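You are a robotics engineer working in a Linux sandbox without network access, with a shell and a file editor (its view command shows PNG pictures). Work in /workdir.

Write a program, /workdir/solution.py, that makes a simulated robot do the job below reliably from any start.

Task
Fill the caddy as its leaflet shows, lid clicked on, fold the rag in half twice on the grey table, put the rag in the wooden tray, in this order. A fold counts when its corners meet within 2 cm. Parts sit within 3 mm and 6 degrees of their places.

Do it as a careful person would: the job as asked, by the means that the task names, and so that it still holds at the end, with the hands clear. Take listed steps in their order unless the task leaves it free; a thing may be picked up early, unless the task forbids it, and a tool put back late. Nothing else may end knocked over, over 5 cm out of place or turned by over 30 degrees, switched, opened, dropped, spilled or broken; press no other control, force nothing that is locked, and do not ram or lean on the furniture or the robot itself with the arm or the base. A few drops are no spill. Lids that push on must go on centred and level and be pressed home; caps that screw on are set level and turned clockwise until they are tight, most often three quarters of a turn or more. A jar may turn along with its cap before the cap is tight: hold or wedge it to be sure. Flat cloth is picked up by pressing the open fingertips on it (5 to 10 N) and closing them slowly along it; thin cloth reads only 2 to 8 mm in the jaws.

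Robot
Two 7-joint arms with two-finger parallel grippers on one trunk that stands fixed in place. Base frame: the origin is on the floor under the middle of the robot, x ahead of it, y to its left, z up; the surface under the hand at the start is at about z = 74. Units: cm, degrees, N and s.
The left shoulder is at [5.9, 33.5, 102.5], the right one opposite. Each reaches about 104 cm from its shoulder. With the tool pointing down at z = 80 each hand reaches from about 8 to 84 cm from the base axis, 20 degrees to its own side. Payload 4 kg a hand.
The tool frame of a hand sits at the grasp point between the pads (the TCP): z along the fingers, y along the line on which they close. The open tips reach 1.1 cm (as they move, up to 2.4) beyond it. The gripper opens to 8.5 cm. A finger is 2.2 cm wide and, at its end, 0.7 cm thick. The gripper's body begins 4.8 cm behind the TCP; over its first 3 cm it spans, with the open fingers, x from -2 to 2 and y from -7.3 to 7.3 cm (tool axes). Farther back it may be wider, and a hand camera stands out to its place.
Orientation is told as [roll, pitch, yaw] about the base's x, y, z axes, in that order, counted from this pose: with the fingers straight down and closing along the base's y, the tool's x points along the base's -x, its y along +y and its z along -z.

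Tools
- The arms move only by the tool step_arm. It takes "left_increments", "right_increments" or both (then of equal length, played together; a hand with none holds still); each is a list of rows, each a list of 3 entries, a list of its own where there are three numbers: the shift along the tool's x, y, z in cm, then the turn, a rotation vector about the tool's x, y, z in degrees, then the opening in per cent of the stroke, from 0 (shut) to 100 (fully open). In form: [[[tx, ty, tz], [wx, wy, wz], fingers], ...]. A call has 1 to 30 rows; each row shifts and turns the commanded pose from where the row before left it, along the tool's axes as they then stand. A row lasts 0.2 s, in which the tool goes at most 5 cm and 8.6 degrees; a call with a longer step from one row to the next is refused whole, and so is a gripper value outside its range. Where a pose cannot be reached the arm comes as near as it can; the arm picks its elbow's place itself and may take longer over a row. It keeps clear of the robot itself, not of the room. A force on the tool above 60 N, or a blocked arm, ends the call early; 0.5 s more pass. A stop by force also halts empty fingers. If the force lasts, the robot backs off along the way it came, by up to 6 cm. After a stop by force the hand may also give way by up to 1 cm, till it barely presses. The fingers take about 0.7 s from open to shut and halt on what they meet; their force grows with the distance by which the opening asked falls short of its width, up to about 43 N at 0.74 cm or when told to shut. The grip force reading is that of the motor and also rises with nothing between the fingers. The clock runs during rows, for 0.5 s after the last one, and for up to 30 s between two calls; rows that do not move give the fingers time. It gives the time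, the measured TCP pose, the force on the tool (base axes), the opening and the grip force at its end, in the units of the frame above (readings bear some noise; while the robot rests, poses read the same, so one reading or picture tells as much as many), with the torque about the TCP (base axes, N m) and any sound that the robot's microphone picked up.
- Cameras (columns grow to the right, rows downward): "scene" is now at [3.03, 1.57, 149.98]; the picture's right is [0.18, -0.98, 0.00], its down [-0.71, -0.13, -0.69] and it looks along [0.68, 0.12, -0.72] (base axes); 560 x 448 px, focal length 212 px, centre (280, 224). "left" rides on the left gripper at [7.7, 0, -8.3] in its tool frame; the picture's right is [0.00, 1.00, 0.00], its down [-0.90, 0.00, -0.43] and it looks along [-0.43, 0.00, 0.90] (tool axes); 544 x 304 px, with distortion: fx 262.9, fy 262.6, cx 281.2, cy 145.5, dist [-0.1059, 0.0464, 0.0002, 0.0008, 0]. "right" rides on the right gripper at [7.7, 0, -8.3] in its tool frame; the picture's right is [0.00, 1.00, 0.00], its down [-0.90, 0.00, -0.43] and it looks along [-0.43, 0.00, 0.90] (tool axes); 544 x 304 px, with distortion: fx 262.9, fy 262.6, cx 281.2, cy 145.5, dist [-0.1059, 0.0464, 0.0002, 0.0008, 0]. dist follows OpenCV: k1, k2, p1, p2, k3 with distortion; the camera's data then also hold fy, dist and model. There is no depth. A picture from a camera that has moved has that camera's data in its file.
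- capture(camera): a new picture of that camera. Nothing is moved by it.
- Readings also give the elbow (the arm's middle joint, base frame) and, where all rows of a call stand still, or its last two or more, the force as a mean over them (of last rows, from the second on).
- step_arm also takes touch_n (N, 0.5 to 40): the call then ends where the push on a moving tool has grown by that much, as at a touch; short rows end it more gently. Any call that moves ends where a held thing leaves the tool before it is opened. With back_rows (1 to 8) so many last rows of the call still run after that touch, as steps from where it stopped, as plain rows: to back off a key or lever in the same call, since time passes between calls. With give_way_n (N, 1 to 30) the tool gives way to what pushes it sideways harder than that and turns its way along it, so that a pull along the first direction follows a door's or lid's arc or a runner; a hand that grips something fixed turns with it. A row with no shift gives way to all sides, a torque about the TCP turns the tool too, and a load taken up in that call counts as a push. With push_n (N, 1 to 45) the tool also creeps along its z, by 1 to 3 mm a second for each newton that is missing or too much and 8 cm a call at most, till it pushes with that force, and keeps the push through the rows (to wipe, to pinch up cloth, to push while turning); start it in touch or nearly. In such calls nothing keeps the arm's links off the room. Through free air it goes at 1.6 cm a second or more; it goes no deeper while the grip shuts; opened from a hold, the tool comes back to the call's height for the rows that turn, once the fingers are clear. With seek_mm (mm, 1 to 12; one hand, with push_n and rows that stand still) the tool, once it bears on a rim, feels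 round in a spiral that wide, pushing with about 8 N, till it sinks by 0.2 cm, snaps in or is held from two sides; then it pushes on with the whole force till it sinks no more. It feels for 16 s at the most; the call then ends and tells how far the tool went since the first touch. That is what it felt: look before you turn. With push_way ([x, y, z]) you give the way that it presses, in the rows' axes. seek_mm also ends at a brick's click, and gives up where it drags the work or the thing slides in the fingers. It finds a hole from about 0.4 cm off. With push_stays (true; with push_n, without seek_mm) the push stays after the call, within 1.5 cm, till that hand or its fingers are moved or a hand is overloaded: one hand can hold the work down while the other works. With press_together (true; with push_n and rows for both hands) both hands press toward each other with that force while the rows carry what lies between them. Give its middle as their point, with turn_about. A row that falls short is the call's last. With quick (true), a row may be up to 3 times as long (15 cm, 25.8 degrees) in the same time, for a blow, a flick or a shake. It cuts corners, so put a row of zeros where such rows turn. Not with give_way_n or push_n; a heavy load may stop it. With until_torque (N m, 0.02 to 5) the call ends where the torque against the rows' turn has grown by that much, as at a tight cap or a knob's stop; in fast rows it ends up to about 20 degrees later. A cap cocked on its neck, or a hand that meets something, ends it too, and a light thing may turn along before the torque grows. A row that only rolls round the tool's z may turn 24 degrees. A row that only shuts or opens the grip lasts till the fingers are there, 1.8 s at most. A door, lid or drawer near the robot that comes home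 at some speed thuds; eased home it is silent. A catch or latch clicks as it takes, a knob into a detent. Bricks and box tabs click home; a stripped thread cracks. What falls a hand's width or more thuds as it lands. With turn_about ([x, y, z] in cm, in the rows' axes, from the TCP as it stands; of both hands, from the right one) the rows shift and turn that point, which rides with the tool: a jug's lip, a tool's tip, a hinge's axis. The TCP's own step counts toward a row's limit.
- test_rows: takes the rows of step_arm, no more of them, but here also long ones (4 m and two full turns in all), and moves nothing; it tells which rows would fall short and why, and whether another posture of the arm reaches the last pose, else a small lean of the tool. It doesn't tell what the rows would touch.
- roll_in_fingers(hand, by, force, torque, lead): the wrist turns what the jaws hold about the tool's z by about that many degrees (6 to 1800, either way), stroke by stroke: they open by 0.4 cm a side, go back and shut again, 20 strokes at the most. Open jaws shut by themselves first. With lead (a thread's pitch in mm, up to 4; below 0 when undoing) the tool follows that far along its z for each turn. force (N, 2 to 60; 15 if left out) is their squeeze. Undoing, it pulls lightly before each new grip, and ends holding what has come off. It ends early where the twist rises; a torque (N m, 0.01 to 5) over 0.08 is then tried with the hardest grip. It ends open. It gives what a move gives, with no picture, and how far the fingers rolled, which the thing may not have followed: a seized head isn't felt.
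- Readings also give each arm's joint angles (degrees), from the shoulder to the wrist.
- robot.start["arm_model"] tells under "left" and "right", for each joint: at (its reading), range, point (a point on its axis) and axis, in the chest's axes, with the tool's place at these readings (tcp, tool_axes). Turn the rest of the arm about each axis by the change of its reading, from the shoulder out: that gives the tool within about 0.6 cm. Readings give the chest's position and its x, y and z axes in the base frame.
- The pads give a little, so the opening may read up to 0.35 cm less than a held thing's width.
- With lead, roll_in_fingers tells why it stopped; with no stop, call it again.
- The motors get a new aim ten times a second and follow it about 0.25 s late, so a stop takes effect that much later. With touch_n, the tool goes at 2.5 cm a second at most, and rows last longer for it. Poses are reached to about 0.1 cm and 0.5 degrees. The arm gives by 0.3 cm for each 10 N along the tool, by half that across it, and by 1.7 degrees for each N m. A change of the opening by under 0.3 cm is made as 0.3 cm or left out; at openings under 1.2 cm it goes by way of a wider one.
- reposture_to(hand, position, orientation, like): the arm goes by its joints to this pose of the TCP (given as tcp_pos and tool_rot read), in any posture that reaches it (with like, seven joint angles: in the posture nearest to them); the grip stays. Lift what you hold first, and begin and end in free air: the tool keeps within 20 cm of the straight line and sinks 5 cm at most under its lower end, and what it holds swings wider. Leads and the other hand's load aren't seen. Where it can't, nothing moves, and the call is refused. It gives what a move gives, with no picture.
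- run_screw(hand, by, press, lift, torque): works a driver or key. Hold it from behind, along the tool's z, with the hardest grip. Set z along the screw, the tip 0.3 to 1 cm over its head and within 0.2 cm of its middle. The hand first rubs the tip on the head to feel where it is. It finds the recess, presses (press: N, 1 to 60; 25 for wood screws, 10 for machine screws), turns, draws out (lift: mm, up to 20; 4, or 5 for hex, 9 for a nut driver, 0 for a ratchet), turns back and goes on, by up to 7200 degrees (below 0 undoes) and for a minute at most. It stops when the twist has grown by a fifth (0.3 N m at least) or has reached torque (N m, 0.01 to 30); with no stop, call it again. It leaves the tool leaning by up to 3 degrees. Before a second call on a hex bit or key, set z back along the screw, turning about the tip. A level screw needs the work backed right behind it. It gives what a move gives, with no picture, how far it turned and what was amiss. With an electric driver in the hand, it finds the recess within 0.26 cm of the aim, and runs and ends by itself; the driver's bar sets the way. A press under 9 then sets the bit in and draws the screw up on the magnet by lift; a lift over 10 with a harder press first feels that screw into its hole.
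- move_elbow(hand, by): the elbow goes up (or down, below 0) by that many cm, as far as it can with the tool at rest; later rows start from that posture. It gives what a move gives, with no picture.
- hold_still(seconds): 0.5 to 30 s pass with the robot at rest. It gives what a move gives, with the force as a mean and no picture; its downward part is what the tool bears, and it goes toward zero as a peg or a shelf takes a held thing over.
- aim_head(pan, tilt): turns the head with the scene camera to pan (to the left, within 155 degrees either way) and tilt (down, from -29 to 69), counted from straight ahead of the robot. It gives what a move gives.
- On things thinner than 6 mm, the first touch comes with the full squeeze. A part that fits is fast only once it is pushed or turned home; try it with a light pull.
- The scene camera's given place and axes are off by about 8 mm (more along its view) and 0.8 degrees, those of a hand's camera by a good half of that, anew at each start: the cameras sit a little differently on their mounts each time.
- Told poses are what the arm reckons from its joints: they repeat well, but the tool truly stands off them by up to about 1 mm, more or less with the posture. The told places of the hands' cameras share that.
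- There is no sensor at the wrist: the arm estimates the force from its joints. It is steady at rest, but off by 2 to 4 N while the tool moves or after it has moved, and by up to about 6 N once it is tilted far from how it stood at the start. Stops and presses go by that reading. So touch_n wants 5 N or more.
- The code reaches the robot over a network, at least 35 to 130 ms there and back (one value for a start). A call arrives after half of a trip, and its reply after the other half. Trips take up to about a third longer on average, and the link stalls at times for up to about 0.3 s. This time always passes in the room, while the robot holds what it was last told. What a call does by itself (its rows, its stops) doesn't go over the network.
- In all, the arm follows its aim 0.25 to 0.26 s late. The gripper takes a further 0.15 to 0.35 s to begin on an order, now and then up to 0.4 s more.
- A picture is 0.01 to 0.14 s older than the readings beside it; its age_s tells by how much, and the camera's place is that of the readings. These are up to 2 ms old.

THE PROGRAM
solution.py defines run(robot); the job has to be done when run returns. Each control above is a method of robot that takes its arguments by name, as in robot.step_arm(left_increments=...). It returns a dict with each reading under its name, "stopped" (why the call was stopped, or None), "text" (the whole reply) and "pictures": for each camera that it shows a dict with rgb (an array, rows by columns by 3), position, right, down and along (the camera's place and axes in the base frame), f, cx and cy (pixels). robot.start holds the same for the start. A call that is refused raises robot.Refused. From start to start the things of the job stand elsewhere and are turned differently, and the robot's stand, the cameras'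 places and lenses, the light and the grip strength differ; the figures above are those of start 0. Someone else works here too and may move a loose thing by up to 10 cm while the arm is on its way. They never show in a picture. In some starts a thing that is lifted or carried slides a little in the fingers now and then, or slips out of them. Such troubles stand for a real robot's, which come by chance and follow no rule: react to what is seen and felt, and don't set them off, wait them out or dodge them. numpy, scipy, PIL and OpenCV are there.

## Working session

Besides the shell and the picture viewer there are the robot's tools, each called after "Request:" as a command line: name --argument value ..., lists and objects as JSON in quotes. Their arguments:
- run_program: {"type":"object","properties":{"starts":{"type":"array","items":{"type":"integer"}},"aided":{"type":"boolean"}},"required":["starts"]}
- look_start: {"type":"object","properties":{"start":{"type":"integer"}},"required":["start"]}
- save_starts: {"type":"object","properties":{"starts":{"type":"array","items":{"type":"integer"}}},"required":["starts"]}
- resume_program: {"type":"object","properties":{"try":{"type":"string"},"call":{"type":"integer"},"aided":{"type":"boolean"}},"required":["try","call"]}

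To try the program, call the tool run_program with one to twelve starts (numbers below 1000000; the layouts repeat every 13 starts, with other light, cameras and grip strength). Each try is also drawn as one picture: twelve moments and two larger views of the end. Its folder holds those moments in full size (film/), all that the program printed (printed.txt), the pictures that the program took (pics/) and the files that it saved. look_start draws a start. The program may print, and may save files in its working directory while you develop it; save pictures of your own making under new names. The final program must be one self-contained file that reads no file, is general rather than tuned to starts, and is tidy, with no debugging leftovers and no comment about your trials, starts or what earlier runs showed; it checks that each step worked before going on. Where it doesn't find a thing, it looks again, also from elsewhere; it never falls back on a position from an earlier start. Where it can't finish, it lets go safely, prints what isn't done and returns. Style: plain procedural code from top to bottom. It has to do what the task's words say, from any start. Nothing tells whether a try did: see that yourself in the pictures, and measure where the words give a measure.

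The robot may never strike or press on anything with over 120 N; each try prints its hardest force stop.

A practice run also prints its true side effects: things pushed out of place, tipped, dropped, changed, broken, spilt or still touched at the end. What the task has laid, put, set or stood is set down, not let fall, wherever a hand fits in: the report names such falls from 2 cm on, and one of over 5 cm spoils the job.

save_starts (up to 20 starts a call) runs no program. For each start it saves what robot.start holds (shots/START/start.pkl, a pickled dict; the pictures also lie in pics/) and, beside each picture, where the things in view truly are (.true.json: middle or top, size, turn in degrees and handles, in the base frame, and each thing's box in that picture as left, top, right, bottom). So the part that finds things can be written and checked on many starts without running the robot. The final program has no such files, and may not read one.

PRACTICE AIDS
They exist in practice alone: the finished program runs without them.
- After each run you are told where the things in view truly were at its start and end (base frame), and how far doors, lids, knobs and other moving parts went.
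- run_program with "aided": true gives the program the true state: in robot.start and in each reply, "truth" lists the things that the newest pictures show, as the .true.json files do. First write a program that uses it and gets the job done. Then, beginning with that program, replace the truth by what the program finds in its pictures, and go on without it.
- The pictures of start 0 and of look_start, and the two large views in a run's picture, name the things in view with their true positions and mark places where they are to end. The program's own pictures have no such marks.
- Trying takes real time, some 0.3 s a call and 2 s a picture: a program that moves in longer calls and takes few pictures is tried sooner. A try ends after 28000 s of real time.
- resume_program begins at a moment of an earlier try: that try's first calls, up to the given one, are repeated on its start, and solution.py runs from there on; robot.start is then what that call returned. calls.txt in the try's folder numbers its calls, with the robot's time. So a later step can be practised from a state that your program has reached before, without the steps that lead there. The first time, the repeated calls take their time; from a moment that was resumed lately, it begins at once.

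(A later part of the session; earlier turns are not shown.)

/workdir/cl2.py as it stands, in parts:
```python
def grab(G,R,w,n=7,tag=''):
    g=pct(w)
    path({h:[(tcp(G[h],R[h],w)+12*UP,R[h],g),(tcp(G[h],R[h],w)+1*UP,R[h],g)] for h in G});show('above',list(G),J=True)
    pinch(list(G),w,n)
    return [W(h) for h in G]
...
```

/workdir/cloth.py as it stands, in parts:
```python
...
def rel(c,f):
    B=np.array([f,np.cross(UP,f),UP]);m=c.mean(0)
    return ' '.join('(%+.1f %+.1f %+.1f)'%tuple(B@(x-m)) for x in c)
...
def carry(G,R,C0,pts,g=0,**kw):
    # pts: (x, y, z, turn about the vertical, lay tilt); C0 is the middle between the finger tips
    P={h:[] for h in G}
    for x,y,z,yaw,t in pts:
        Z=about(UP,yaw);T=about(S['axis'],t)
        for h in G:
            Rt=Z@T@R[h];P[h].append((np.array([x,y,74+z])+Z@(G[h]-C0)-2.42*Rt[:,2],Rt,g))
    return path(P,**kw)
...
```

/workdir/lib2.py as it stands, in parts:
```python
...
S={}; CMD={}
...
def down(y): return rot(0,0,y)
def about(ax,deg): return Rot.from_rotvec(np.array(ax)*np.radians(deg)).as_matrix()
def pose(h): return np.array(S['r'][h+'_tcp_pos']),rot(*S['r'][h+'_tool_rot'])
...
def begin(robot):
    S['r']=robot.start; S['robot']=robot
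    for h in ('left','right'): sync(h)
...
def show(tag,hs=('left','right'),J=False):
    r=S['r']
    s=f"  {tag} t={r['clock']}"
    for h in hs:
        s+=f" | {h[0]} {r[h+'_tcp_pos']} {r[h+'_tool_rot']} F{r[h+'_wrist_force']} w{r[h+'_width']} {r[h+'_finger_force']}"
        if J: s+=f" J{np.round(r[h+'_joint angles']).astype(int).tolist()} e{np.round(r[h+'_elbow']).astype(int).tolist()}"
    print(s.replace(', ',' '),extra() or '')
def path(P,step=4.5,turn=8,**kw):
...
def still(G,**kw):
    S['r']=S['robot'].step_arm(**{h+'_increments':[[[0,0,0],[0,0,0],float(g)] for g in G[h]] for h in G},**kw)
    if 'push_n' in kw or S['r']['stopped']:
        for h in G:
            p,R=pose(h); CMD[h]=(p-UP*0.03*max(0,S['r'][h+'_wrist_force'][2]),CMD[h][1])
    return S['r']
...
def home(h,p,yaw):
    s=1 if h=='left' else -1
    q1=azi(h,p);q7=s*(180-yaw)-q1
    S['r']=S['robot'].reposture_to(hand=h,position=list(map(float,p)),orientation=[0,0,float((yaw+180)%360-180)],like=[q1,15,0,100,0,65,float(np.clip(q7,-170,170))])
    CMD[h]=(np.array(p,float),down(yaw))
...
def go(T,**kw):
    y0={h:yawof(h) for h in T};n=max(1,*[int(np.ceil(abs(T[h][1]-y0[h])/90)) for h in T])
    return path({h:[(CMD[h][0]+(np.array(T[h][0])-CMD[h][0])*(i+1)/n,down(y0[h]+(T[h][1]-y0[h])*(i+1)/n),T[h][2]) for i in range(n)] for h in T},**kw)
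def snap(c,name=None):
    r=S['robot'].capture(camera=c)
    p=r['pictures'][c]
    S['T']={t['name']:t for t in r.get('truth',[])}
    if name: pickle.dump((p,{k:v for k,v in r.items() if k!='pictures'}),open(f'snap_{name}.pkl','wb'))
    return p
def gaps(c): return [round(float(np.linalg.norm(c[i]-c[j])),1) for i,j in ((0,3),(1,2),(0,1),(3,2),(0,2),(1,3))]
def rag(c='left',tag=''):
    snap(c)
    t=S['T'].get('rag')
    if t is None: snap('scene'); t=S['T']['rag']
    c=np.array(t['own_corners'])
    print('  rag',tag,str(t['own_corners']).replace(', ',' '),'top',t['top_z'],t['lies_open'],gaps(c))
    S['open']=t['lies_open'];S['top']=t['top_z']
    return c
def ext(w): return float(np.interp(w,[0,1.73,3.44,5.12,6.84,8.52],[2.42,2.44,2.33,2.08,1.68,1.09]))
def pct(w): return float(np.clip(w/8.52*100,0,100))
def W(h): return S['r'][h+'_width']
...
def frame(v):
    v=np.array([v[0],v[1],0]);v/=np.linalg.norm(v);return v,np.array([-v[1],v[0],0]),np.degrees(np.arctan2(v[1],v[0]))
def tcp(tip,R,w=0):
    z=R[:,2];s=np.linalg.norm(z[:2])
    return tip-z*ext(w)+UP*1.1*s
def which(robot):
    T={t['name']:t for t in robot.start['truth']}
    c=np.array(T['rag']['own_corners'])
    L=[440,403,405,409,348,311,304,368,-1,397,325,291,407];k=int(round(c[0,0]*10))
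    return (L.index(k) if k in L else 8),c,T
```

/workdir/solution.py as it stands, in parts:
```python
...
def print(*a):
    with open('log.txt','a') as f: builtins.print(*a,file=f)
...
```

```bash
cd /workdir && grep -h "fold1B\|hang1" runs/*/log.txt | cut -c1-170 | head -40; python3 - <<'E'
import json
for k in range(13):
    T={t['name']:t for t in json.load(open(f'shots/{k}/pics/000_scene.true.json'))['things']}
    g=T['grey table'];print(k,'edge',round(g['top'][0]-29,1),'ty',g['top'][1],'rag',T['rag']['own_corners'][0][:2],T['rag']['own_corners'][2][:2],'caddy',T['paste caddy']['centre'][:2],T['paste caddy']['yaw'],'rest',T.get('brush rest',{}).get('centre'))
print(T['grey table'],T['rag'])
E
sed -n '/def flip/,$p' runs/019_start*/solution.py | head -50
```

```text
  rag hang1 [[32.2 20.9 76.0] [34.1 20.0 76.1] [61.9 16.3 77.6] [62.1 22.4 76.0]] top 94.1 0.09 [29.9, 28.1, 2.1, 6.3, 30.1, 28.1]
  rag hang1 [[28.5 12.9 76.2] [29.9 11.3 76.4] [59.8 11.8 76.0] [58.5 12.9 75.7]] top 94.3 0.08 [30.0, 29.9, 2.1, 1.7, 31.3, 28.7]
  rag hang1 [[33.0 17.3 76.5] [35.2 -18.8 76.3] [35.7 -19.4 76.4] [33.6 16.0 76.6]] top 91.2 0.07 [1.4, 0.8, 36.2, 35.5, 36.8, 34.8]
  rag hang1 [[29.0 8.3 76.4] [35.9 -27.2 76.4] [36.5 -27.9 76.4] [30.8 7.3 76.7]] top 91.2 0.08 [2.1, 0.9, 36.2, 35.7, 37.0, 34.9]
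  rag hang1 [[28.0 12.8 76.4] [29.3 -23.3 76.4] [30.0 -24.1 76.5] [28.4 11.6 76.6]] top 91.2 0.08 [1.3, 1.1, 36.1, 35.7, 37.0, 34.9]
  rag hang1 [[36.0 11.6 76.1] [37.0 10.7 76.4] [66.6 6.6 76.2] [65.5 7.0 75.9]] top 94.1 0.08 [29.9, 29.9, 1.4, 1.2, 31.0, 28.7]
  rag hang1 [[30.5 25.6 76.6] [31.9 -10.6 76.1] [32.6 -11.2 76.3] [32.1 24.1 76.7]] top 91.2 0.08 [2.2, 0.9, 36.2, 35.3, 36.9, 34.7]
  rag hang1 [[27.6 16.4 76.4] [29.0 -19.7 76.4] [29.4 -20.5 76.5] [28.8 15.2 76.6]] top 91.3 0.08 [1.7, 0.9, 36.1, 35.7, 36.9, 34.9]
  rag hang1 [[33.4 17.2 76.4] [35.4 -18.9 76.5] [36.0 -19.5 76.5] [34.3 16.0 76.6]] top 91.3 0.07 [1.5, 0.8, 36.2, 35.5, 36.8, 34.9]
  rag hang1 [[28.6 12.8 76.3] [29.5 -23.3 76.4] [30.5 -24.0 76.5] [30.4 11.5 76.5]] top 91.2 0.08 [2.2, 1.2, 36.1, 35.5, 36.8, 34.8]
  rag hang1 [[34.8 15.8 76.5] [31.4 -20.2 76.4] [31.7 -21.0 76.5] [35.4 14.6 76.8]] top 91.2 0.08 [1.4, 0.9, 36.2, 35.8, 36.9, 35.0]
  rag hang1 [[38.6 30.4 75.9] [38.8 -5.8 74.6] [39.4 -7.1 77.7] [39.8 28.8 78.2]] top 91.6 0.08 [3.0, 3.4, 36.2, 35.9, 37.6, 34.8]
  rag hang1 [[32.8 16.2 77.5] [37.2 -19.7 74.7] [38.0 -21.6 77.9] [36.3 14.4 77.4]] top 91.1 0.11 [3.9, 3.8, 36.3, 36.0, 38.2, 34.2]
  rag hang1 [[35.7 26.2 77.4] [32.7 -9.7 74.6] [33.4 -11.5 78.0] [36.2 24.6 78.0]] top 90.9 0.11 [1.8, 3.9, 36.1, 36.2, 37.8, 34.6]
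  rag hang1 [[27.8 16.6 74.7] [30.8 -19.5 76.0] [32.1 -20.6 79.8] [30.7 15.3 77.3]] top 92.1 0.11 [4.1, 4.2, 36.2, 36.0, 37.8, 34.8]
  rag hang1 [[23.3 13.7 77.5] [26.2 -22.3 74.6] [27.1 -24.3 77.8] [26.4 11.8 77.5]] top 91.0 0.11 [3.6, 3.9, 36.2, 36.1, 38.2, 34.2]
  rag hang1 [[31.6 16.5 75.3] [28.7 -19.4 74.9] [29.2 -20.5 78.1] [32.8 15.0 78.1]] top 91.2 0.07 [3.4, 3.4, 36.0, 35.7, 37.2, 34.8]
= hang1 (+0.5 +15.4 -0.2) (-0.0 +14.5 +0.2) (-0.8 -15.4 -0.1) (+0.3 -14.6 -0.1) z -17.1
= fold1B [0.2, 0.2] [-1.1  0.8 -0.2] [-1.1  0.5 -0.1] 75.6
= hang1 (+0.7 +15.3 +0.7) (-1.4 +14.4 +1.4) (-0.3 -15.2 -0.9) (+1.0 -14.5 -1.0) z -17.6
= fold1B [0.2, 0.32] [-0.8 -0.2 -0.2] [-0.9  0.1 -0.1] 75.6
= hang1 (+0.5 +15.9 +0.5) (-1.3 +14.0 +0.7) (-0.7 -15.9 -0.5) (+1.4 -14.1 -0.5) z -16.5
= fold1B [0.19, 0.32] [-1.8  0.5 -0.2] [-1.8  0.2  0. ] 75.8
= hang1 (+0.9 +16.0 +0.8) (-0.5 +13.8 +0.7) (-0.7 -15.9 -0.8) (+0.3 -13.9 -0.7) z -16.2
= fold1B [0.22, 0.22] [-2.1  0.9 -0.2] [-2.1  0.4  0. ] 75.9
= hang1 (+0.3 +15.5 +0.1) (-0.7 +14.4 +0.5) (-0.8 -15.4 -0.3) (+1.2 -14.5 -0.3) z -17.0
= fold1B [0.2, 0.23] [-0.9 -0.1 -0.2] [-0.9  0.2 -0.1] 75.5
0 edge 41.3 ty 11.0 rag [44.0, 29.0] [74.1, -8.0] caddy [49.2, -24.7] -88.0 rest [59.7, -25.4, 74.9]
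1 edge 36.3 ty -4.0 rag [40.3, 15.1] [72.6, -19.9] caddy [46.6, -33.9] 108.0 rest [59.2, -37.1, 74.9]
2 edge 36.3 ty 6.0 rag [40.5, 24.2] [67.6, -15.1] caddy [48.2, -24.2] -96.0 rest [58.6, -19.6, 74.9]
3 edge 36.3 ty 1.0 rag [40.9, 22.5] [70.2, -15.1] caddy [45.9, -30.1] -63.0 rest [59.6, -29.3, 74.9]
4 edge 31.3 ty -4.0 rag [34.8, 16.9] [67.1, -18.3] caddy [37.7, -38.2] 91.0 rest [49.8, -40.0, 74.9]
5 edge 31.3 ty -4.0 rag [31.1, 8.1] [67.5, -22.7] caddy [40.8, -48.3] -2.0 rest [56.0, -36.0, 74.9]
6 edge 26.3 ty -4.0 rag [30.4, 12.3] [61.6, -23.8] caddy [34.9, -36.4] -76.0 rest [52.1, -29.2, 74.9]
7 edge 31.3 ty -4.0 rag [36.8, 15.0] [62.8, -24.9] caddy [42.2, -37.1] -98.0 rest [59.9, -32.8, 74.9]
8 edge 36.3 ty 1.0 rag [40.9, 21.4] [70.8, -15.8] caddy [46.1, -33.7] 92.0 rest [64.3, -33.9, 74.9]
9 edge 36.3 ty 6.0 rag [39.7, 26.5] [71.0, -9.5] caddy [47.0, -28.0] -72.0 rest [64.3, -29.9, 74.9]
10 edge 31.3 ty 6.0 rag [32.5, 25.1] [63.6, -11.1] caddy [40.3, -34.6] -56.0 rest [53.8, -27.0, 74.9]
11 edge 26.3 ty -4.0 rag [29.1, 16.0] [60.6, -19.8] caddy [36.8, -35.0] 83.0 rest [51.3, -37.2, 74.9]
12 edge 36.3 ty 1.0 rag [40.7, 23.7] [70.0, -13.9] caddy [45.8, -38.8] -86.0 rest [60.2, -30.2, 74.9]
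{'name': 'grey table', 'top': [65.3, 1.0, 74.0], 'size': [102.0, 58.0], 'yaw': -90.0} {'name': 'rag', 'centre': [55.8, 4.6, 74.1], 'corners': [[70.7, 22.3, 74.3], [40.7, 23.7, 74.1], [40.0, -12.5, 74.1], [70.0, -13.9, 74.1]], 'top_z': 74.3, 'own_corners': [[40.7, 23.7, 74.1], [40.0, -12.5, 74.1], [70.0, -13.9, 74.1], [70.7, 22.3, 74.3]], 'lies_open': 1.0, 'box': [205, 199, 311, 267]}
def flip(c,edge,yc,near=(-.3,3.1,6),far=(-.3,3.3,6),io=1.5,ic=2.6,lean=10,back=2.6,zr=(1.3,2.),n=7,pull=6):
    e=c[0]+c[3]-c[1]-c[2];ex,ey,a=frame([e[1],-e[0]]);m=c[2].copy();m[2]=74
    V={'left':about(ey,6)@down(a+180),'right':about(ey,-6)@down(a)}
    K={'right':near,'left':far};E={'right':m+io*ex+.05*ey,'left':m+(14.6-ic)*ex+.45*ey}
    G={h:E[h]+ey*(K[h][0]+K[h][1])/2 for h in V};w={h:K[h][1]-K[h][0] for h in V};g={h:pct(w[h]) for h in V}
    R={h:about(ex,K[h][2])@V[h] for h in V}
    go({'right':(G['right']-16*ey-3*ex+20*UP,a+360,g['right']),'left':(G['left']+16*ey+20*UP,a+180,g['left'])})
    def at(h,z): return G[h]+UP*z-R[h][:,2]*ext(w[h])
    path({h:[(at(h,14),R[h],g[h]),(at(h,1.3 if h=='right' else 2.2),R[h],g[h])] for h in G});show('above',J=True)
    still({h:[g[h]]*9 for h in G},push_n=n);show('push');snap('right');snap('left')
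    still({h:list(np.linspace(g[h],0,10))+[0,0] for h in G},push_n=n);show('shut');ws=[W(h) for h in G]
    B=np.array([ey,ex,UP])
    def held(c): 
        p,Rr=pose('right');t=p+2.42*Rr[:,2]
        return ' '.join(str(B@(c[i]-t)) for i in (1,2))
    o=f"= pinch {ws} {held(rag('right'))}";snap('left')
    u0=G['right']@ey
    def P(u,z,t=0,wd=0,zz=0):
        out={}
        for h in G:
            Rt=about(ex,-t)@V[h];q=G[h]+(u-G[h]@ey)*ey+(z+(zz if h=='left' else 0))*UP
            y=Rt[:,1]*np.sign(Rt[:,1]@ey)
            out[h]=(q+y*wd/2-ext(wd)*Rt[:,2],Rt,pct(wd))
        return out
    def sweep(L,**kw):
        qs=[P(*x) for x in L];path({h:[q[h] for q in qs] for h in G},**kw)
    sweep([(u0,2),(u0+3,8),(u0+12-pull,18),(u0+16.5-pull,16.5)],step=1.5);show('top',J=True)
    c=rag('right');snap('left');print(o,'top',[W(h) for h in G],held(c))
    us=(c[0]+c[3])@ey/2;dx=((c[0]+c[3])/2-m)@ex-.15
    for h in G: G[h]=G[h]+dx*ex
    uf=us-17.3;r=17.3-back;dz=zr[1]-zr[0]
    sweep([(uf+r*np.sin(t),zr[0]+r*np.cos(t),lean*t/1.57,0,dz) for t in np.radians([15,35,55,72,82,90])],step=1.2);show('laid',J=True)
    s=(c[0]+c[3])/2;s[2]=74
    def st(tag):
        c=rag('right');print('= '+tag,' '.join(str(B@(x-s)) for x in c),max(gaps(c)),S['top']);return c
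    st('laid');snap('left');ue=us-back
    sweep([(ue,zr[0],lean,wd,dz) for wd in (1,2,3,4,5,6,7,7)]);rag('right');snap('left')
    sweep([(ue+1,zr[0]+1,lean,7,dz),(ue+1.5,zr[0]+4,lean,7,dz),(ue-3,zr[0]+12,0,7,dz)],step=1)
    snap('left')
    return st('END')
def run(robot):
    import os
    begin(robot);k=int(os.getcwd().split('start')[-1])
    s,c,T=which(robot)
    edge=T['grey table']['top'][0]-29;yc=T['grey table']['top'][1]
    kw={1:dict(),4:dict(),5:dict(near=(-.3,3.6,5),far=(-.3,3.8,5)),6:dict(near=(-.5,2.7,7),far=(-.5,3,7)),
        7:dict(near=(.4,3.1,3),far=(.4,3.6,0)),10:dict(near=(.4,3.6,3),far=(.4,4.2,0)),11:dict(near=(.9,3.6,0),far=(.9,4.2,0)),2:dict(near=(-.3,3.1,10),far=(-.3,3.3,10))}[k]
    print('== start',k,kw)
    c=f1A(c,edge,yc);c=flip(c,edge,yc,**kw)
import numpy as np, cv2, pickle, time, builtins
```

View /workdir/runs/021_start6/film.png

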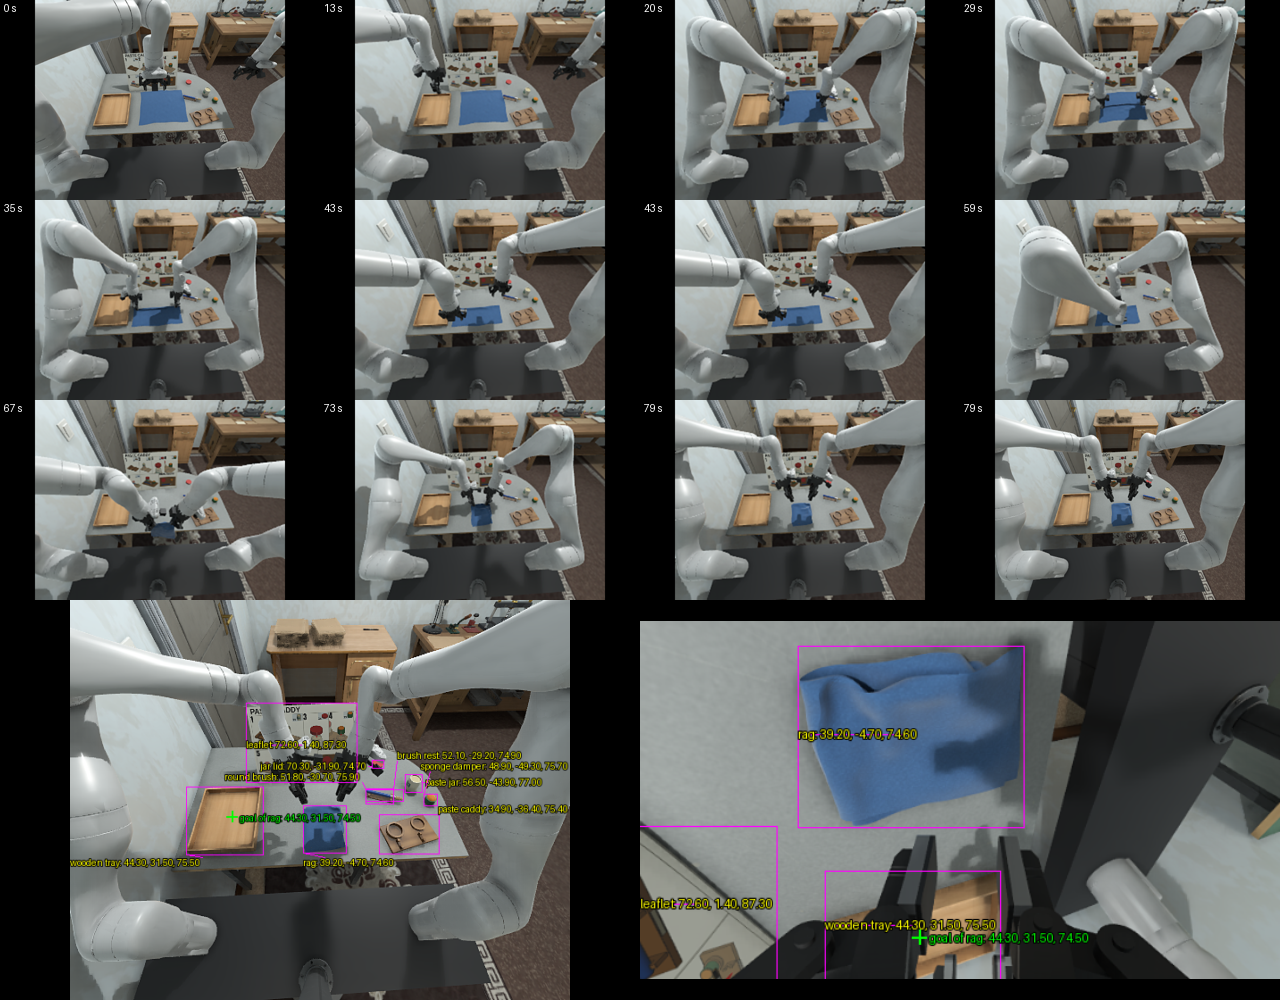

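```bash
cd /workdir && cat > cl6.py <<'E'
EX=np.array([1.,0,0]);EY=np.array([0,1.,0])
def f1C(c,edge,ys,d=2.5,io=3.5,ic=2.5,t=18,w=4.5,skew=.25):
    ex,ey,a=frame(c[3]-c[0]+c[2]-c[1]);c[:,2]=74
    home('left',[45,20,100],a+180);home('right',[40,-22,100],a+180)
    G={'left':(c[2]+c[3])/2-ic*ex+skew*ey,'right':(c[1]+c[0])/2+io*ex-skew*ey*0}
    R={'left':about(ey,-t)@down(a+180),'right':about(ey,-6)@down(a+180)}
    path({h:[(tcp(G[h],R[h],w)+16*UP-4*ex,R[h],pct(w))] for h in G})
    ws=grab(G,R,w)
    C=(c[0]+c[1])/2+.4*ex;S['axis']=-ex;T=-a-1.5;x=edge-d
    carry(G,R,C,[(C[0]-2,C[1]-3,9,0,0),(x+2,ys-14,19,T,0)],step=2.5)
    carry(G,R,C,[(x+1,ys-6,14,T,0),(x,ys+2,7,T,10),(x,ys+9,1.2,T,20)],step=1.5);show('laid',J=True)
    still({h:[28]*3 for h in G})
    path({h:[(CMD[h][0]-CMD[h][1][:,2]*3+UP,CMD[h][1],28)] for h in G},step=1)
    path({h:[(CMD[h][0]+UP*16,CMD[h][1],28)] for h in G})
    c=rag('right')
    print('= fold1C',ws,c[0]-c[1],c[3]-c[2],S['top'],'near',c[0]-[edge,ys,74],c[1]-[edge,ys,74])
    return c
def endR(h,tau,v=0):
    s=1 if h=='left' else -1
    return about(EY,-tau)@about(EX,-s*v)@down(180+90*s)
def at(h,L,tau,w,g=None):
    R=endR(h,tau);n=np.array([np.cos(np.radians(tau)),0,np.sin(np.radians(tau))])
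    return (np.array(L,float)-ext(w)*R[:,2]+n*w/2,R,pct(w) if g is None else pct(g))
def both(Y,pts,**kw):
    return path({h:[at(h,(p[0],Y[h],74+p[1]),*p[2:]) for p in pts] for h in Y},**kw)
def scoop(Y,edge,tau=45,gap=.6):
    both(Y,[(edge+2,12,0,8),(edge-3.5,3,tau,8),(edge-3.5,-3,tau,8)]);show('below',J=True)
    snap('left');snap('right')
    x=edge-gap
    both(Y,[(x,-3.2,tau,8),(x,-2.6,tau,8),(x-.5,-1.6,tau,8),(x-.6,-.8,tau,8),(x-.3,-.1,tau,8),(x,.3,tau,8)],step=.6);show('scooped')
    snap('left');snap('right')
    ws=[8,7,6,5,4,3,2.3,1.6,1,.5,0,0,0]
    both(Y,[(x,.3,tau,ws[i],ws[min(i+1,12)]) for i in range(13)]);show('shut')
    snap('left');snap('right')
    return [W(h) for h in Y]
def held(c,idx,h):
    p,R=pose(h);t=p+2.42*R[:,2]
    return ' '.join(str(R.T@(c[i]-t)) for i in idx)
def f2S(c,edge,ys,tau=45,inset=1.5):
    yo=(c[0,1]+c[1,1])/2;Y={'right':yo+inset,'left':yo+17.6-inset}
    go({'left':([edge+6,Y['left']+8,98],270,94),'right':([edge+6,Y['right']-8,98],90,94)})
    ws=scoop(Y,edge,tau);c=rag('right');o=f"= grip {ws} {held(c,(0,1),'right')}"
    both(Y,[(edge,3,tau,0),(edge+1,12,30,0),(edge-1,22,10,0),(edge-3,31,0,0)],step=3);show('up',J=True)
    c=rag('right');snap('scene');print(o,'up',[W(h) for h in Y],held(c,(0,1),'right'),'tail',c[2]-[edge,yo,74],c[3]-[edge,yo,74])
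    both(Y,[(edge-3,14,0,0),(edge+10,12,-10,0),(edge+24,11,-10,0)],step=2.5);show('combed',J=True)
    c=rag('right');snap('left');print('= combed',c[2]-[edge,yo,74],c[3]-[edge,yo,74],held(c,(0,1),'right'))
    xt=(c[2,0]+c[3,0])/2;dy=(c[2,1]+c[3,1])/2-yo
    for h in Y: Y[h]+=dy
    xf=xt+14.3;r=12.3
    both(Y,[(xf+5,12.5,0,0)]+[(xf-r*np.sin(t),1.2+r*np.cos(t),tau*t/1.57,0) for t in np.radians([0,25,50,70,90])],step=1.5);show('laid',J=True)
    c=rag('right');snap('left');print('= laid',rel(c,EX),max(gaps(c)))
    x=xf-r
    both(Y,[(x,1.2,tau,0,.7),(x,1.2,tau,.7,1.4),(x,1.2,tau,1.4,2),(x,1.2,tau,2),(x,1.2,tau,2)])
    both(Y,[(x-3.5,1.2,tau,2)],step=.7);both(Y,[(x-4,6,tau,2),(x,18,0,2)])
    c=rag('right');snap('left');print('= END ',rel(c,EX),'MAX',max(gaps(c)),S['top'],S['open'])
    return c
E
cat > main.py <<'E'
def run(robot):
    import os
    begin(robot);k=int(os.getcwd().split('start')[-1])
    s,c,T=which(robot)
    edge=T['grey table']['top'][0]-29;yc=T['grey table']['top'][1]
    ys=max(0,yc-3)
    d,tau={6:(2.5,45),11:(3.2,45),4:(2.5,55),1:(3.2,55),0:(2.5,45),9:(3.2,45)}[k]
    print('== start',k,d,tau)
    c=f1C(c,edge,ys,d);c=f2S(c,edge,ys,tau)
E
cat lib2.py cloth.py cl2.py cl6.py main.py > solution.py && python3 mock.py 1 4
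```

```text
mock ok 1 54.2
mock ok 4 54.2
```

```bash
cd /workdir && sed -i 's/C=(c\[0\]+c\[1\])\/2+.4\*ex;S\[.axis.\]=-ex;T=-a-1.5/C=(c[0]+c[1])\/2+.7*ex;S["axis"]=-ex;T=-a+1.5/' cl6.py && grep -n "T=-a" cl6.py && cat lib2.py cloth.py cl2.py cl6.py main.py > solution.py && python3 mock.py 1 4
```

```text
9:    C=(c[0]+c[1])/2+.7*ex;S["axis"]=-ex;T=-a+1.5;x=edge-d
mock ok 1 54.2
mock ok 4 54.0
```

Request:
run_program --starts '[6,11,4,1,0,9]' --aided true

```text
start 6: the program ran to its end; ended at 79 s after 37 calls; force stops 0; side effects: none; picture: runs/022_start6/film.png
truly, at the start (base frame, cm): paste caddy middle [34.9, -36.4, 75.4], turned -76.0 degrees; paste jar middle [56.5, -43.9, 77.0], turned 159.0 degrees; sponge damper middle [48.9, -49.3, 75.7], turned 84.0 degrees; round brush middle [51.8, -30.7, 75.9], turned -109.0 degrees; jar lid middle [70.3, -31.9, 74.7], turned -17.0 degrees; rag middle [46.5, -6.0, 74.1], its own corners [[30.4, 12.3, 74.1], [31.6, -23.9, 74.1], [61.6, -23.8, 74.1], [60.4, 12.5, 74.3]], 100% lying open; grey table top [55.3, -4.0, 74.0], turned -90.0 degrees; wooden tray top [44.3, 31.5, 74.5], turned -90.0 degrees; brush rest middle [52.1, -29.2, 74.9], turned -109.0 degrees; leaflet middle [72.6, 1.4, 87.3], turned -87.0 degrees
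truly, at the end (base frame, cm): paste caddy middle [34.9, -36.4, 75.4], turned -76.0 degrees; paste jar middle [56.5, -43.9, 77.0], turned 159.0 degrees; round brush middle [51.8, -30.7, 75.9], turned -109.0 degrees; jar lid middle [70.3, -31.9, 74.7], turned -17.0 degrees; rag middle [38.7, 2.2, 74.3], its own corners [[23.7, -7.1, 73.6], [24.0, -7.3, 74.2], [54.0, -6.3, 74.1], [53.6, -4.7, 74.1]], 52% lying open; grey table top [55.3, -4.0, 74.0], turned -90.0 degrees; wooden tray top [44.3, 31.5, 74.5], turned -90.0 degrees; leaflet middle [75.6, 1.8, 87.3], turned -91.0 degrees; wooden tray middle [44.3, 31.5, 75.5], turned -90.0 degrees; brush rest middle [52.1, -29.2, 74.9], turned -109.0 degrees

start 11: the program ran to its end; ended at 77 s after 38 calls; force stops 0; side effects: none; picture: runs/022_start11/film.png
truly, at the start (base frame, cm): paste caddy middle [36.8, -35.0, 75.4], turned 83.0 degrees; paste jar middle [55.7, -26.0, 77.0], turned 168.0 degrees; sponge damper middle [61.2, -40.3, 75.7], turned -16.0 degrees; round brush middle [51.5, -38.7, 75.9], turned -89.0 degrees; jar lid middle [64.6, -29.1, 74.7], turned -86.0 degrees; rag middle [45.3, -2.2, 74.1], its own corners [[29.1, 16.0, 74.1], [30.6, -20.2, 74.1], [60.6, -19.8, 74.1], [59.1, 16.3, 74.3]], 100% lying open; grey table top [55.3, -4.0, 74.0], turned -90.0 degrees; wooden tray top [44.3, 31.5, 74.5], turned -90.0 degrees; brush rest middle [51.3, -37.2, 74.9], turned -89.0 degrees; leaflet middle [72.6, 8.0, 87.3], turned -89.0 degrees
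truly, at the end (base frame, cm): paste caddy middle [36.8, -35.0, 75.4], turned 83.0 degrees; paste jar middle [55.7, -26.0, 77.0], turned 168.0 degrees; sponge damper middle [61.2, -40.3, 75.7], turned -16.0 degrees; round brush middle [51.5, -38.7, 75.9], turned -89.0 degrees; jar lid middle [64.6, -29.1, 74.7], turned -86.0 degrees; rag middle [36.8, 3.0, 74.1], its own corners [[23.8, -2.0, 68.5], [23.2, -6.4, 71.8], [52.2, -6.8, 74.1], [48.8, -6.3, 74.1]], 52% lying open; grey table top [55.3, -4.0, 74.0], turned -90.0 degrees; wooden tray top [44.3, 31.5, 74.5], turned -90.0 degrees; leaflet middle [73.5, 7.9, 87.3], turned -90.0 degrees; wooden tray middle [44.3, 31.5, 75.5], turned -90.0 degrees; brush rest middle [51.3, -37.2, 74.9], turned -89.0 degrees

start 4: the program ran to its end; ended at 83 s after 37 calls; force stops 0; side effects: none; picture: runs/022_start4/film.png
truly, at the start (base frame, cm): paste caddy middle [37.7, -38.2, 75.4], turned 91.0 degrees; paste jar middle [52.9, -26.2, 77.0], turned 166.0 degrees; sponge damper middle [58.3, -37.6, 75.7], turned -145.0 degrees; round brush middle [50.0, -41.5, 75.9], turned -89.0 degrees; jar lid middle [68.3, -46.8, 74.7], turned -25.0 degrees; rag middle [51.4, -1.0, 74.1], its own corners [[34.8, 16.9, 74.1], [37.0, -19.3, 74.1], [67.1, -18.3, 74.1], [64.8, 17.8, 74.3]], 100% lying open; grey table top [60.3, -4.0, 74.0], turned -90.0 degrees; wooden tray top [49.3, 31.5, 74.5], turned -90.0 degrees; brush rest middle [49.8, -40.0, 74.9], turned -89.0 degrees
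truly, at the end (base frame, cm): paste caddy middle [37.7, -38.2, 75.4], turned 91.0 degrees; paste jar middle [52.9, -26.2, 77.0], turned 166.0 degrees; sponge damper middle [58.3, -37.6, 75.7], turned -145.0 degrees; round brush middle [50.0, -41.5, 75.9], turned -89.0 degrees; jar lid middle [68.3, -46.8, 74.7], turned -25.0 degrees; rag middle [43.0, 2.3, 74.2], its own corners [[27.9, -5.5, 71.2], [28.5, -6.6, 74.1], [58.5, -6.6, 74.1], [56.3, -6.2, 74.1]], 52% lying open; grey table top [60.3, -4.0, 74.0], turned -90.0 degrees; wooden tray top [49.3, 31.5, 74.5], turned -90.0 degrees; leaflet middle [78.1, 3.1, 87.3], turned -92.0 degrees; wooden tray middle [49.3, 31.5, 75.5], turned -90.0 degrees; brush rest middle [49.8, -40.0, 74.9], turned -89.0 degrees

start 1: the program ran to its end; ended at 73 s after 37 calls; force stops 0; side effects: none; picture: runs/022_start1/film.png
truly, at the start (base frame, cm): paste caddy middle [46.6, -33.9, 75.4], turned 108.0 degrees; paste jar middle [66.6, -29.0, 77.0], turned 3.0 degrees; sponge damper middle [69.1, -39.9, 75.7], turned -18.0 degrees; round brush middle [59.5, -38.5, 75.9], turned -86.0 degrees; jar lid middle [70.6, -48.4, 74.7], turned 173.0 degrees; rag middle [56.9, -2.7, 74.1], its own corners [[40.3, 15.1, 74.1], [42.6, -21.0, 74.1], [72.6, -19.9, 74.1], [70.3, 16.2, 74.3]], 100% lying open; grey table top [65.3, -4.0, 74.0], turned -90.0 degrees; wooden tray top [54.3, 31.5, 74.5], turned -90.0 degrees; brush rest middle [59.2, -37.1, 74.9], turned -86.0 degrees; wooden tray middle [54.3, 31.5, 75.5], turned -90.0 degrees; leaflet middle [83.3, -3.4, 87.3], turned -89.0 degrees
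truly, at the end (base frame, cm): paste caddy middle [46.6, -33.9, 75.4], turned 108.0 degrees; paste jar middle [66.6, -29.0, 77.0], turned 3.0 degrees; sponge damper middle [69.1, -39.9, 75.7], turned -18.0 degrees; round brush middle [59.5, -38.5, 75.9], turned -86.0 degrees; jar lid middle [70.6, -48.4, 74.7], turned 173.0 degrees; rag middle [42.1, -0.1, 73.9], its own corners [[35.2, 1.7, 65.9], [33.8, -2.2, 64.8], [51.8, -15.6, 74.1], [54.2, 8.2, 74.3]], 45% lying open; grey table top [65.3, -4.0, 74.0], turned -90.0 degrees; wooden tray top [54.3, 31.5, 74.5], turned -90.0 degrees; leaflet middle [83.3, -3.4, 87.3], turned -89.0 degrees; wooden tray middle [54.3, 31.5, 75.5], turned -90.0 degrees; brush rest middle [59.2, -37.1, 74.9], turned -86.0 degrees

start 0: the program ran to its end; ended at 87 s after 37 calls; force stops 0; side effects: none; picture: runs/022_start0/film.png
truly, at the start (base frame, cm): paste caddy middle [49.2, -24.7, 75.4], turned -88.0 degrees; paste jar middle [71.3, -11.2, 77.0], turned 64.0 degrees; sponge damper middle [70.8, -19.3, 75.7], turned -79.0 degrees; round brush middle [60.2, -26.9, 75.9], turned -76.0 degrees; jar lid middle [80.4, -25.3, 74.7], turned -108.0 degrees; rag middle [59.5, 10.2, 74.1], its own corners [[44.0, 29.0, 74.1], [44.1, -7.2, 74.1], [74.1, -8.0, 74.1], [74.0, 28.2, 74.3]], 100% lying open; grey table top [70.3, 11.0, 74.0], turned -90.0 degrees; wooden tray top [59.3, 46.5, 74.5], turned -90.0 degrees; brush rest middle [59.7, -25.4, 74.9], turned -76.0 degrees
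truly, at the end (base frame, cm): paste caddy middle [49.2, -24.7, 75.4], turned -88.0 degrees; paste jar middle [71.3, -11.2, 77.0], turned 64.0 degrees; sponge damper middle [70.8, -19.3, 75.7], turned -79.0 degrees; round brush middle [60.2, -26.9, 75.9], turned -76.0 degrees; rag middle [53.4, 9.8, 74.2], its own corners [[38.0, 0.9, 72.8], [38.7, 0.8, 74.2], [68.7, 1.4, 74.2], [67.7, 1.5, 74.1]], 52% lying open; grey table top [70.3, 11.0, 74.0], turned -90.0 degrees; wooden tray top [59.3, 46.5, 74.5], turned -90.0 degrees; leaflet middle [88.9, 11.3, 87.3], turned -91.0 degrees; brush rest middle [59.7, -25.4, 74.9], turned -76.0 degrees; wooden tray middle [59.3, 46.5, 75.5], turned -90.0 degrees

start 9: the program ran to its end; ended at 81 s after 37 calls; force stops 0; side effects: none; picture: runs/022_start9/film.png
truly, at the start (base frame, cm): paste caddy middle [47.0, -28.0, 75.4], turned -72.0 degrees; paste jar middle [75.1, -22.7, 77.0], turned -108.0 degrees; sponge damper middle [66.7, -17.1, 75.7], turned -170.0 degrees; round brush middle [63.6, -31.2, 75.9], turned -125.0 degrees; jar lid middle [80.5, -33.9, 74.7], turned -42.0 degrees; rag middle [55.8, 8.2, 74.1], its own corners [[39.7, 26.5, 74.1], [40.9, -9.7, 74.1], [71.0, -9.5, 74.1], [69.8, 26.6, 74.3]], 100% lying open; grey table top [65.3, 6.0, 74.0], turned -90.0 degrees; wooden tray top [54.3, 41.5, 74.5], turned -90.0 degrees; leaflet middle [84.2, 18.6, 87.3], turned -87.0 degrees; brush rest middle [64.3, -29.9, 74.9], turned -125.0 degrees; wooden tray middle [54.3, 41.5, 75.5], turned -90.0 degrees
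truly, at the end (base frame, cm): paste caddy middle [47.0, -28.0, 75.4], turned -72.0 degrees; paste jar middle [75.1, -22.7, 77.0], turned -108.0 degrees; sponge damper middle [66.7, -17.1, 75.7], turned -170.0 degrees; round brush middle [63.6, -31.2, 75.9], turned -125.0 degrees; jar lid middle [80.5, -33.9, 74.7], turned -42.0 degrees; rag middle [48.1, 4.8, 74.2], its own corners [[33.5, -4.2, 71.7], [33.5, -4.4, 73.9], [63.5, -3.3, 74.2], [62.4, -3.3, 74.1]], 53% lying open; grey table top [65.3, 6.0, 74.0], turned -90.0 degrees; wooden tray top [54.3, 41.5, 74.5], turned -90.0 degrees; leaflet middle [84.2, 18.6, 87.3], turned -87.0 degrees; brush rest middle [64.3, -29.9, 74.9], turned -125.0 degrees; wooden tray middle [54.3, 41.5, 75.5], turned -90.0 degrees
```

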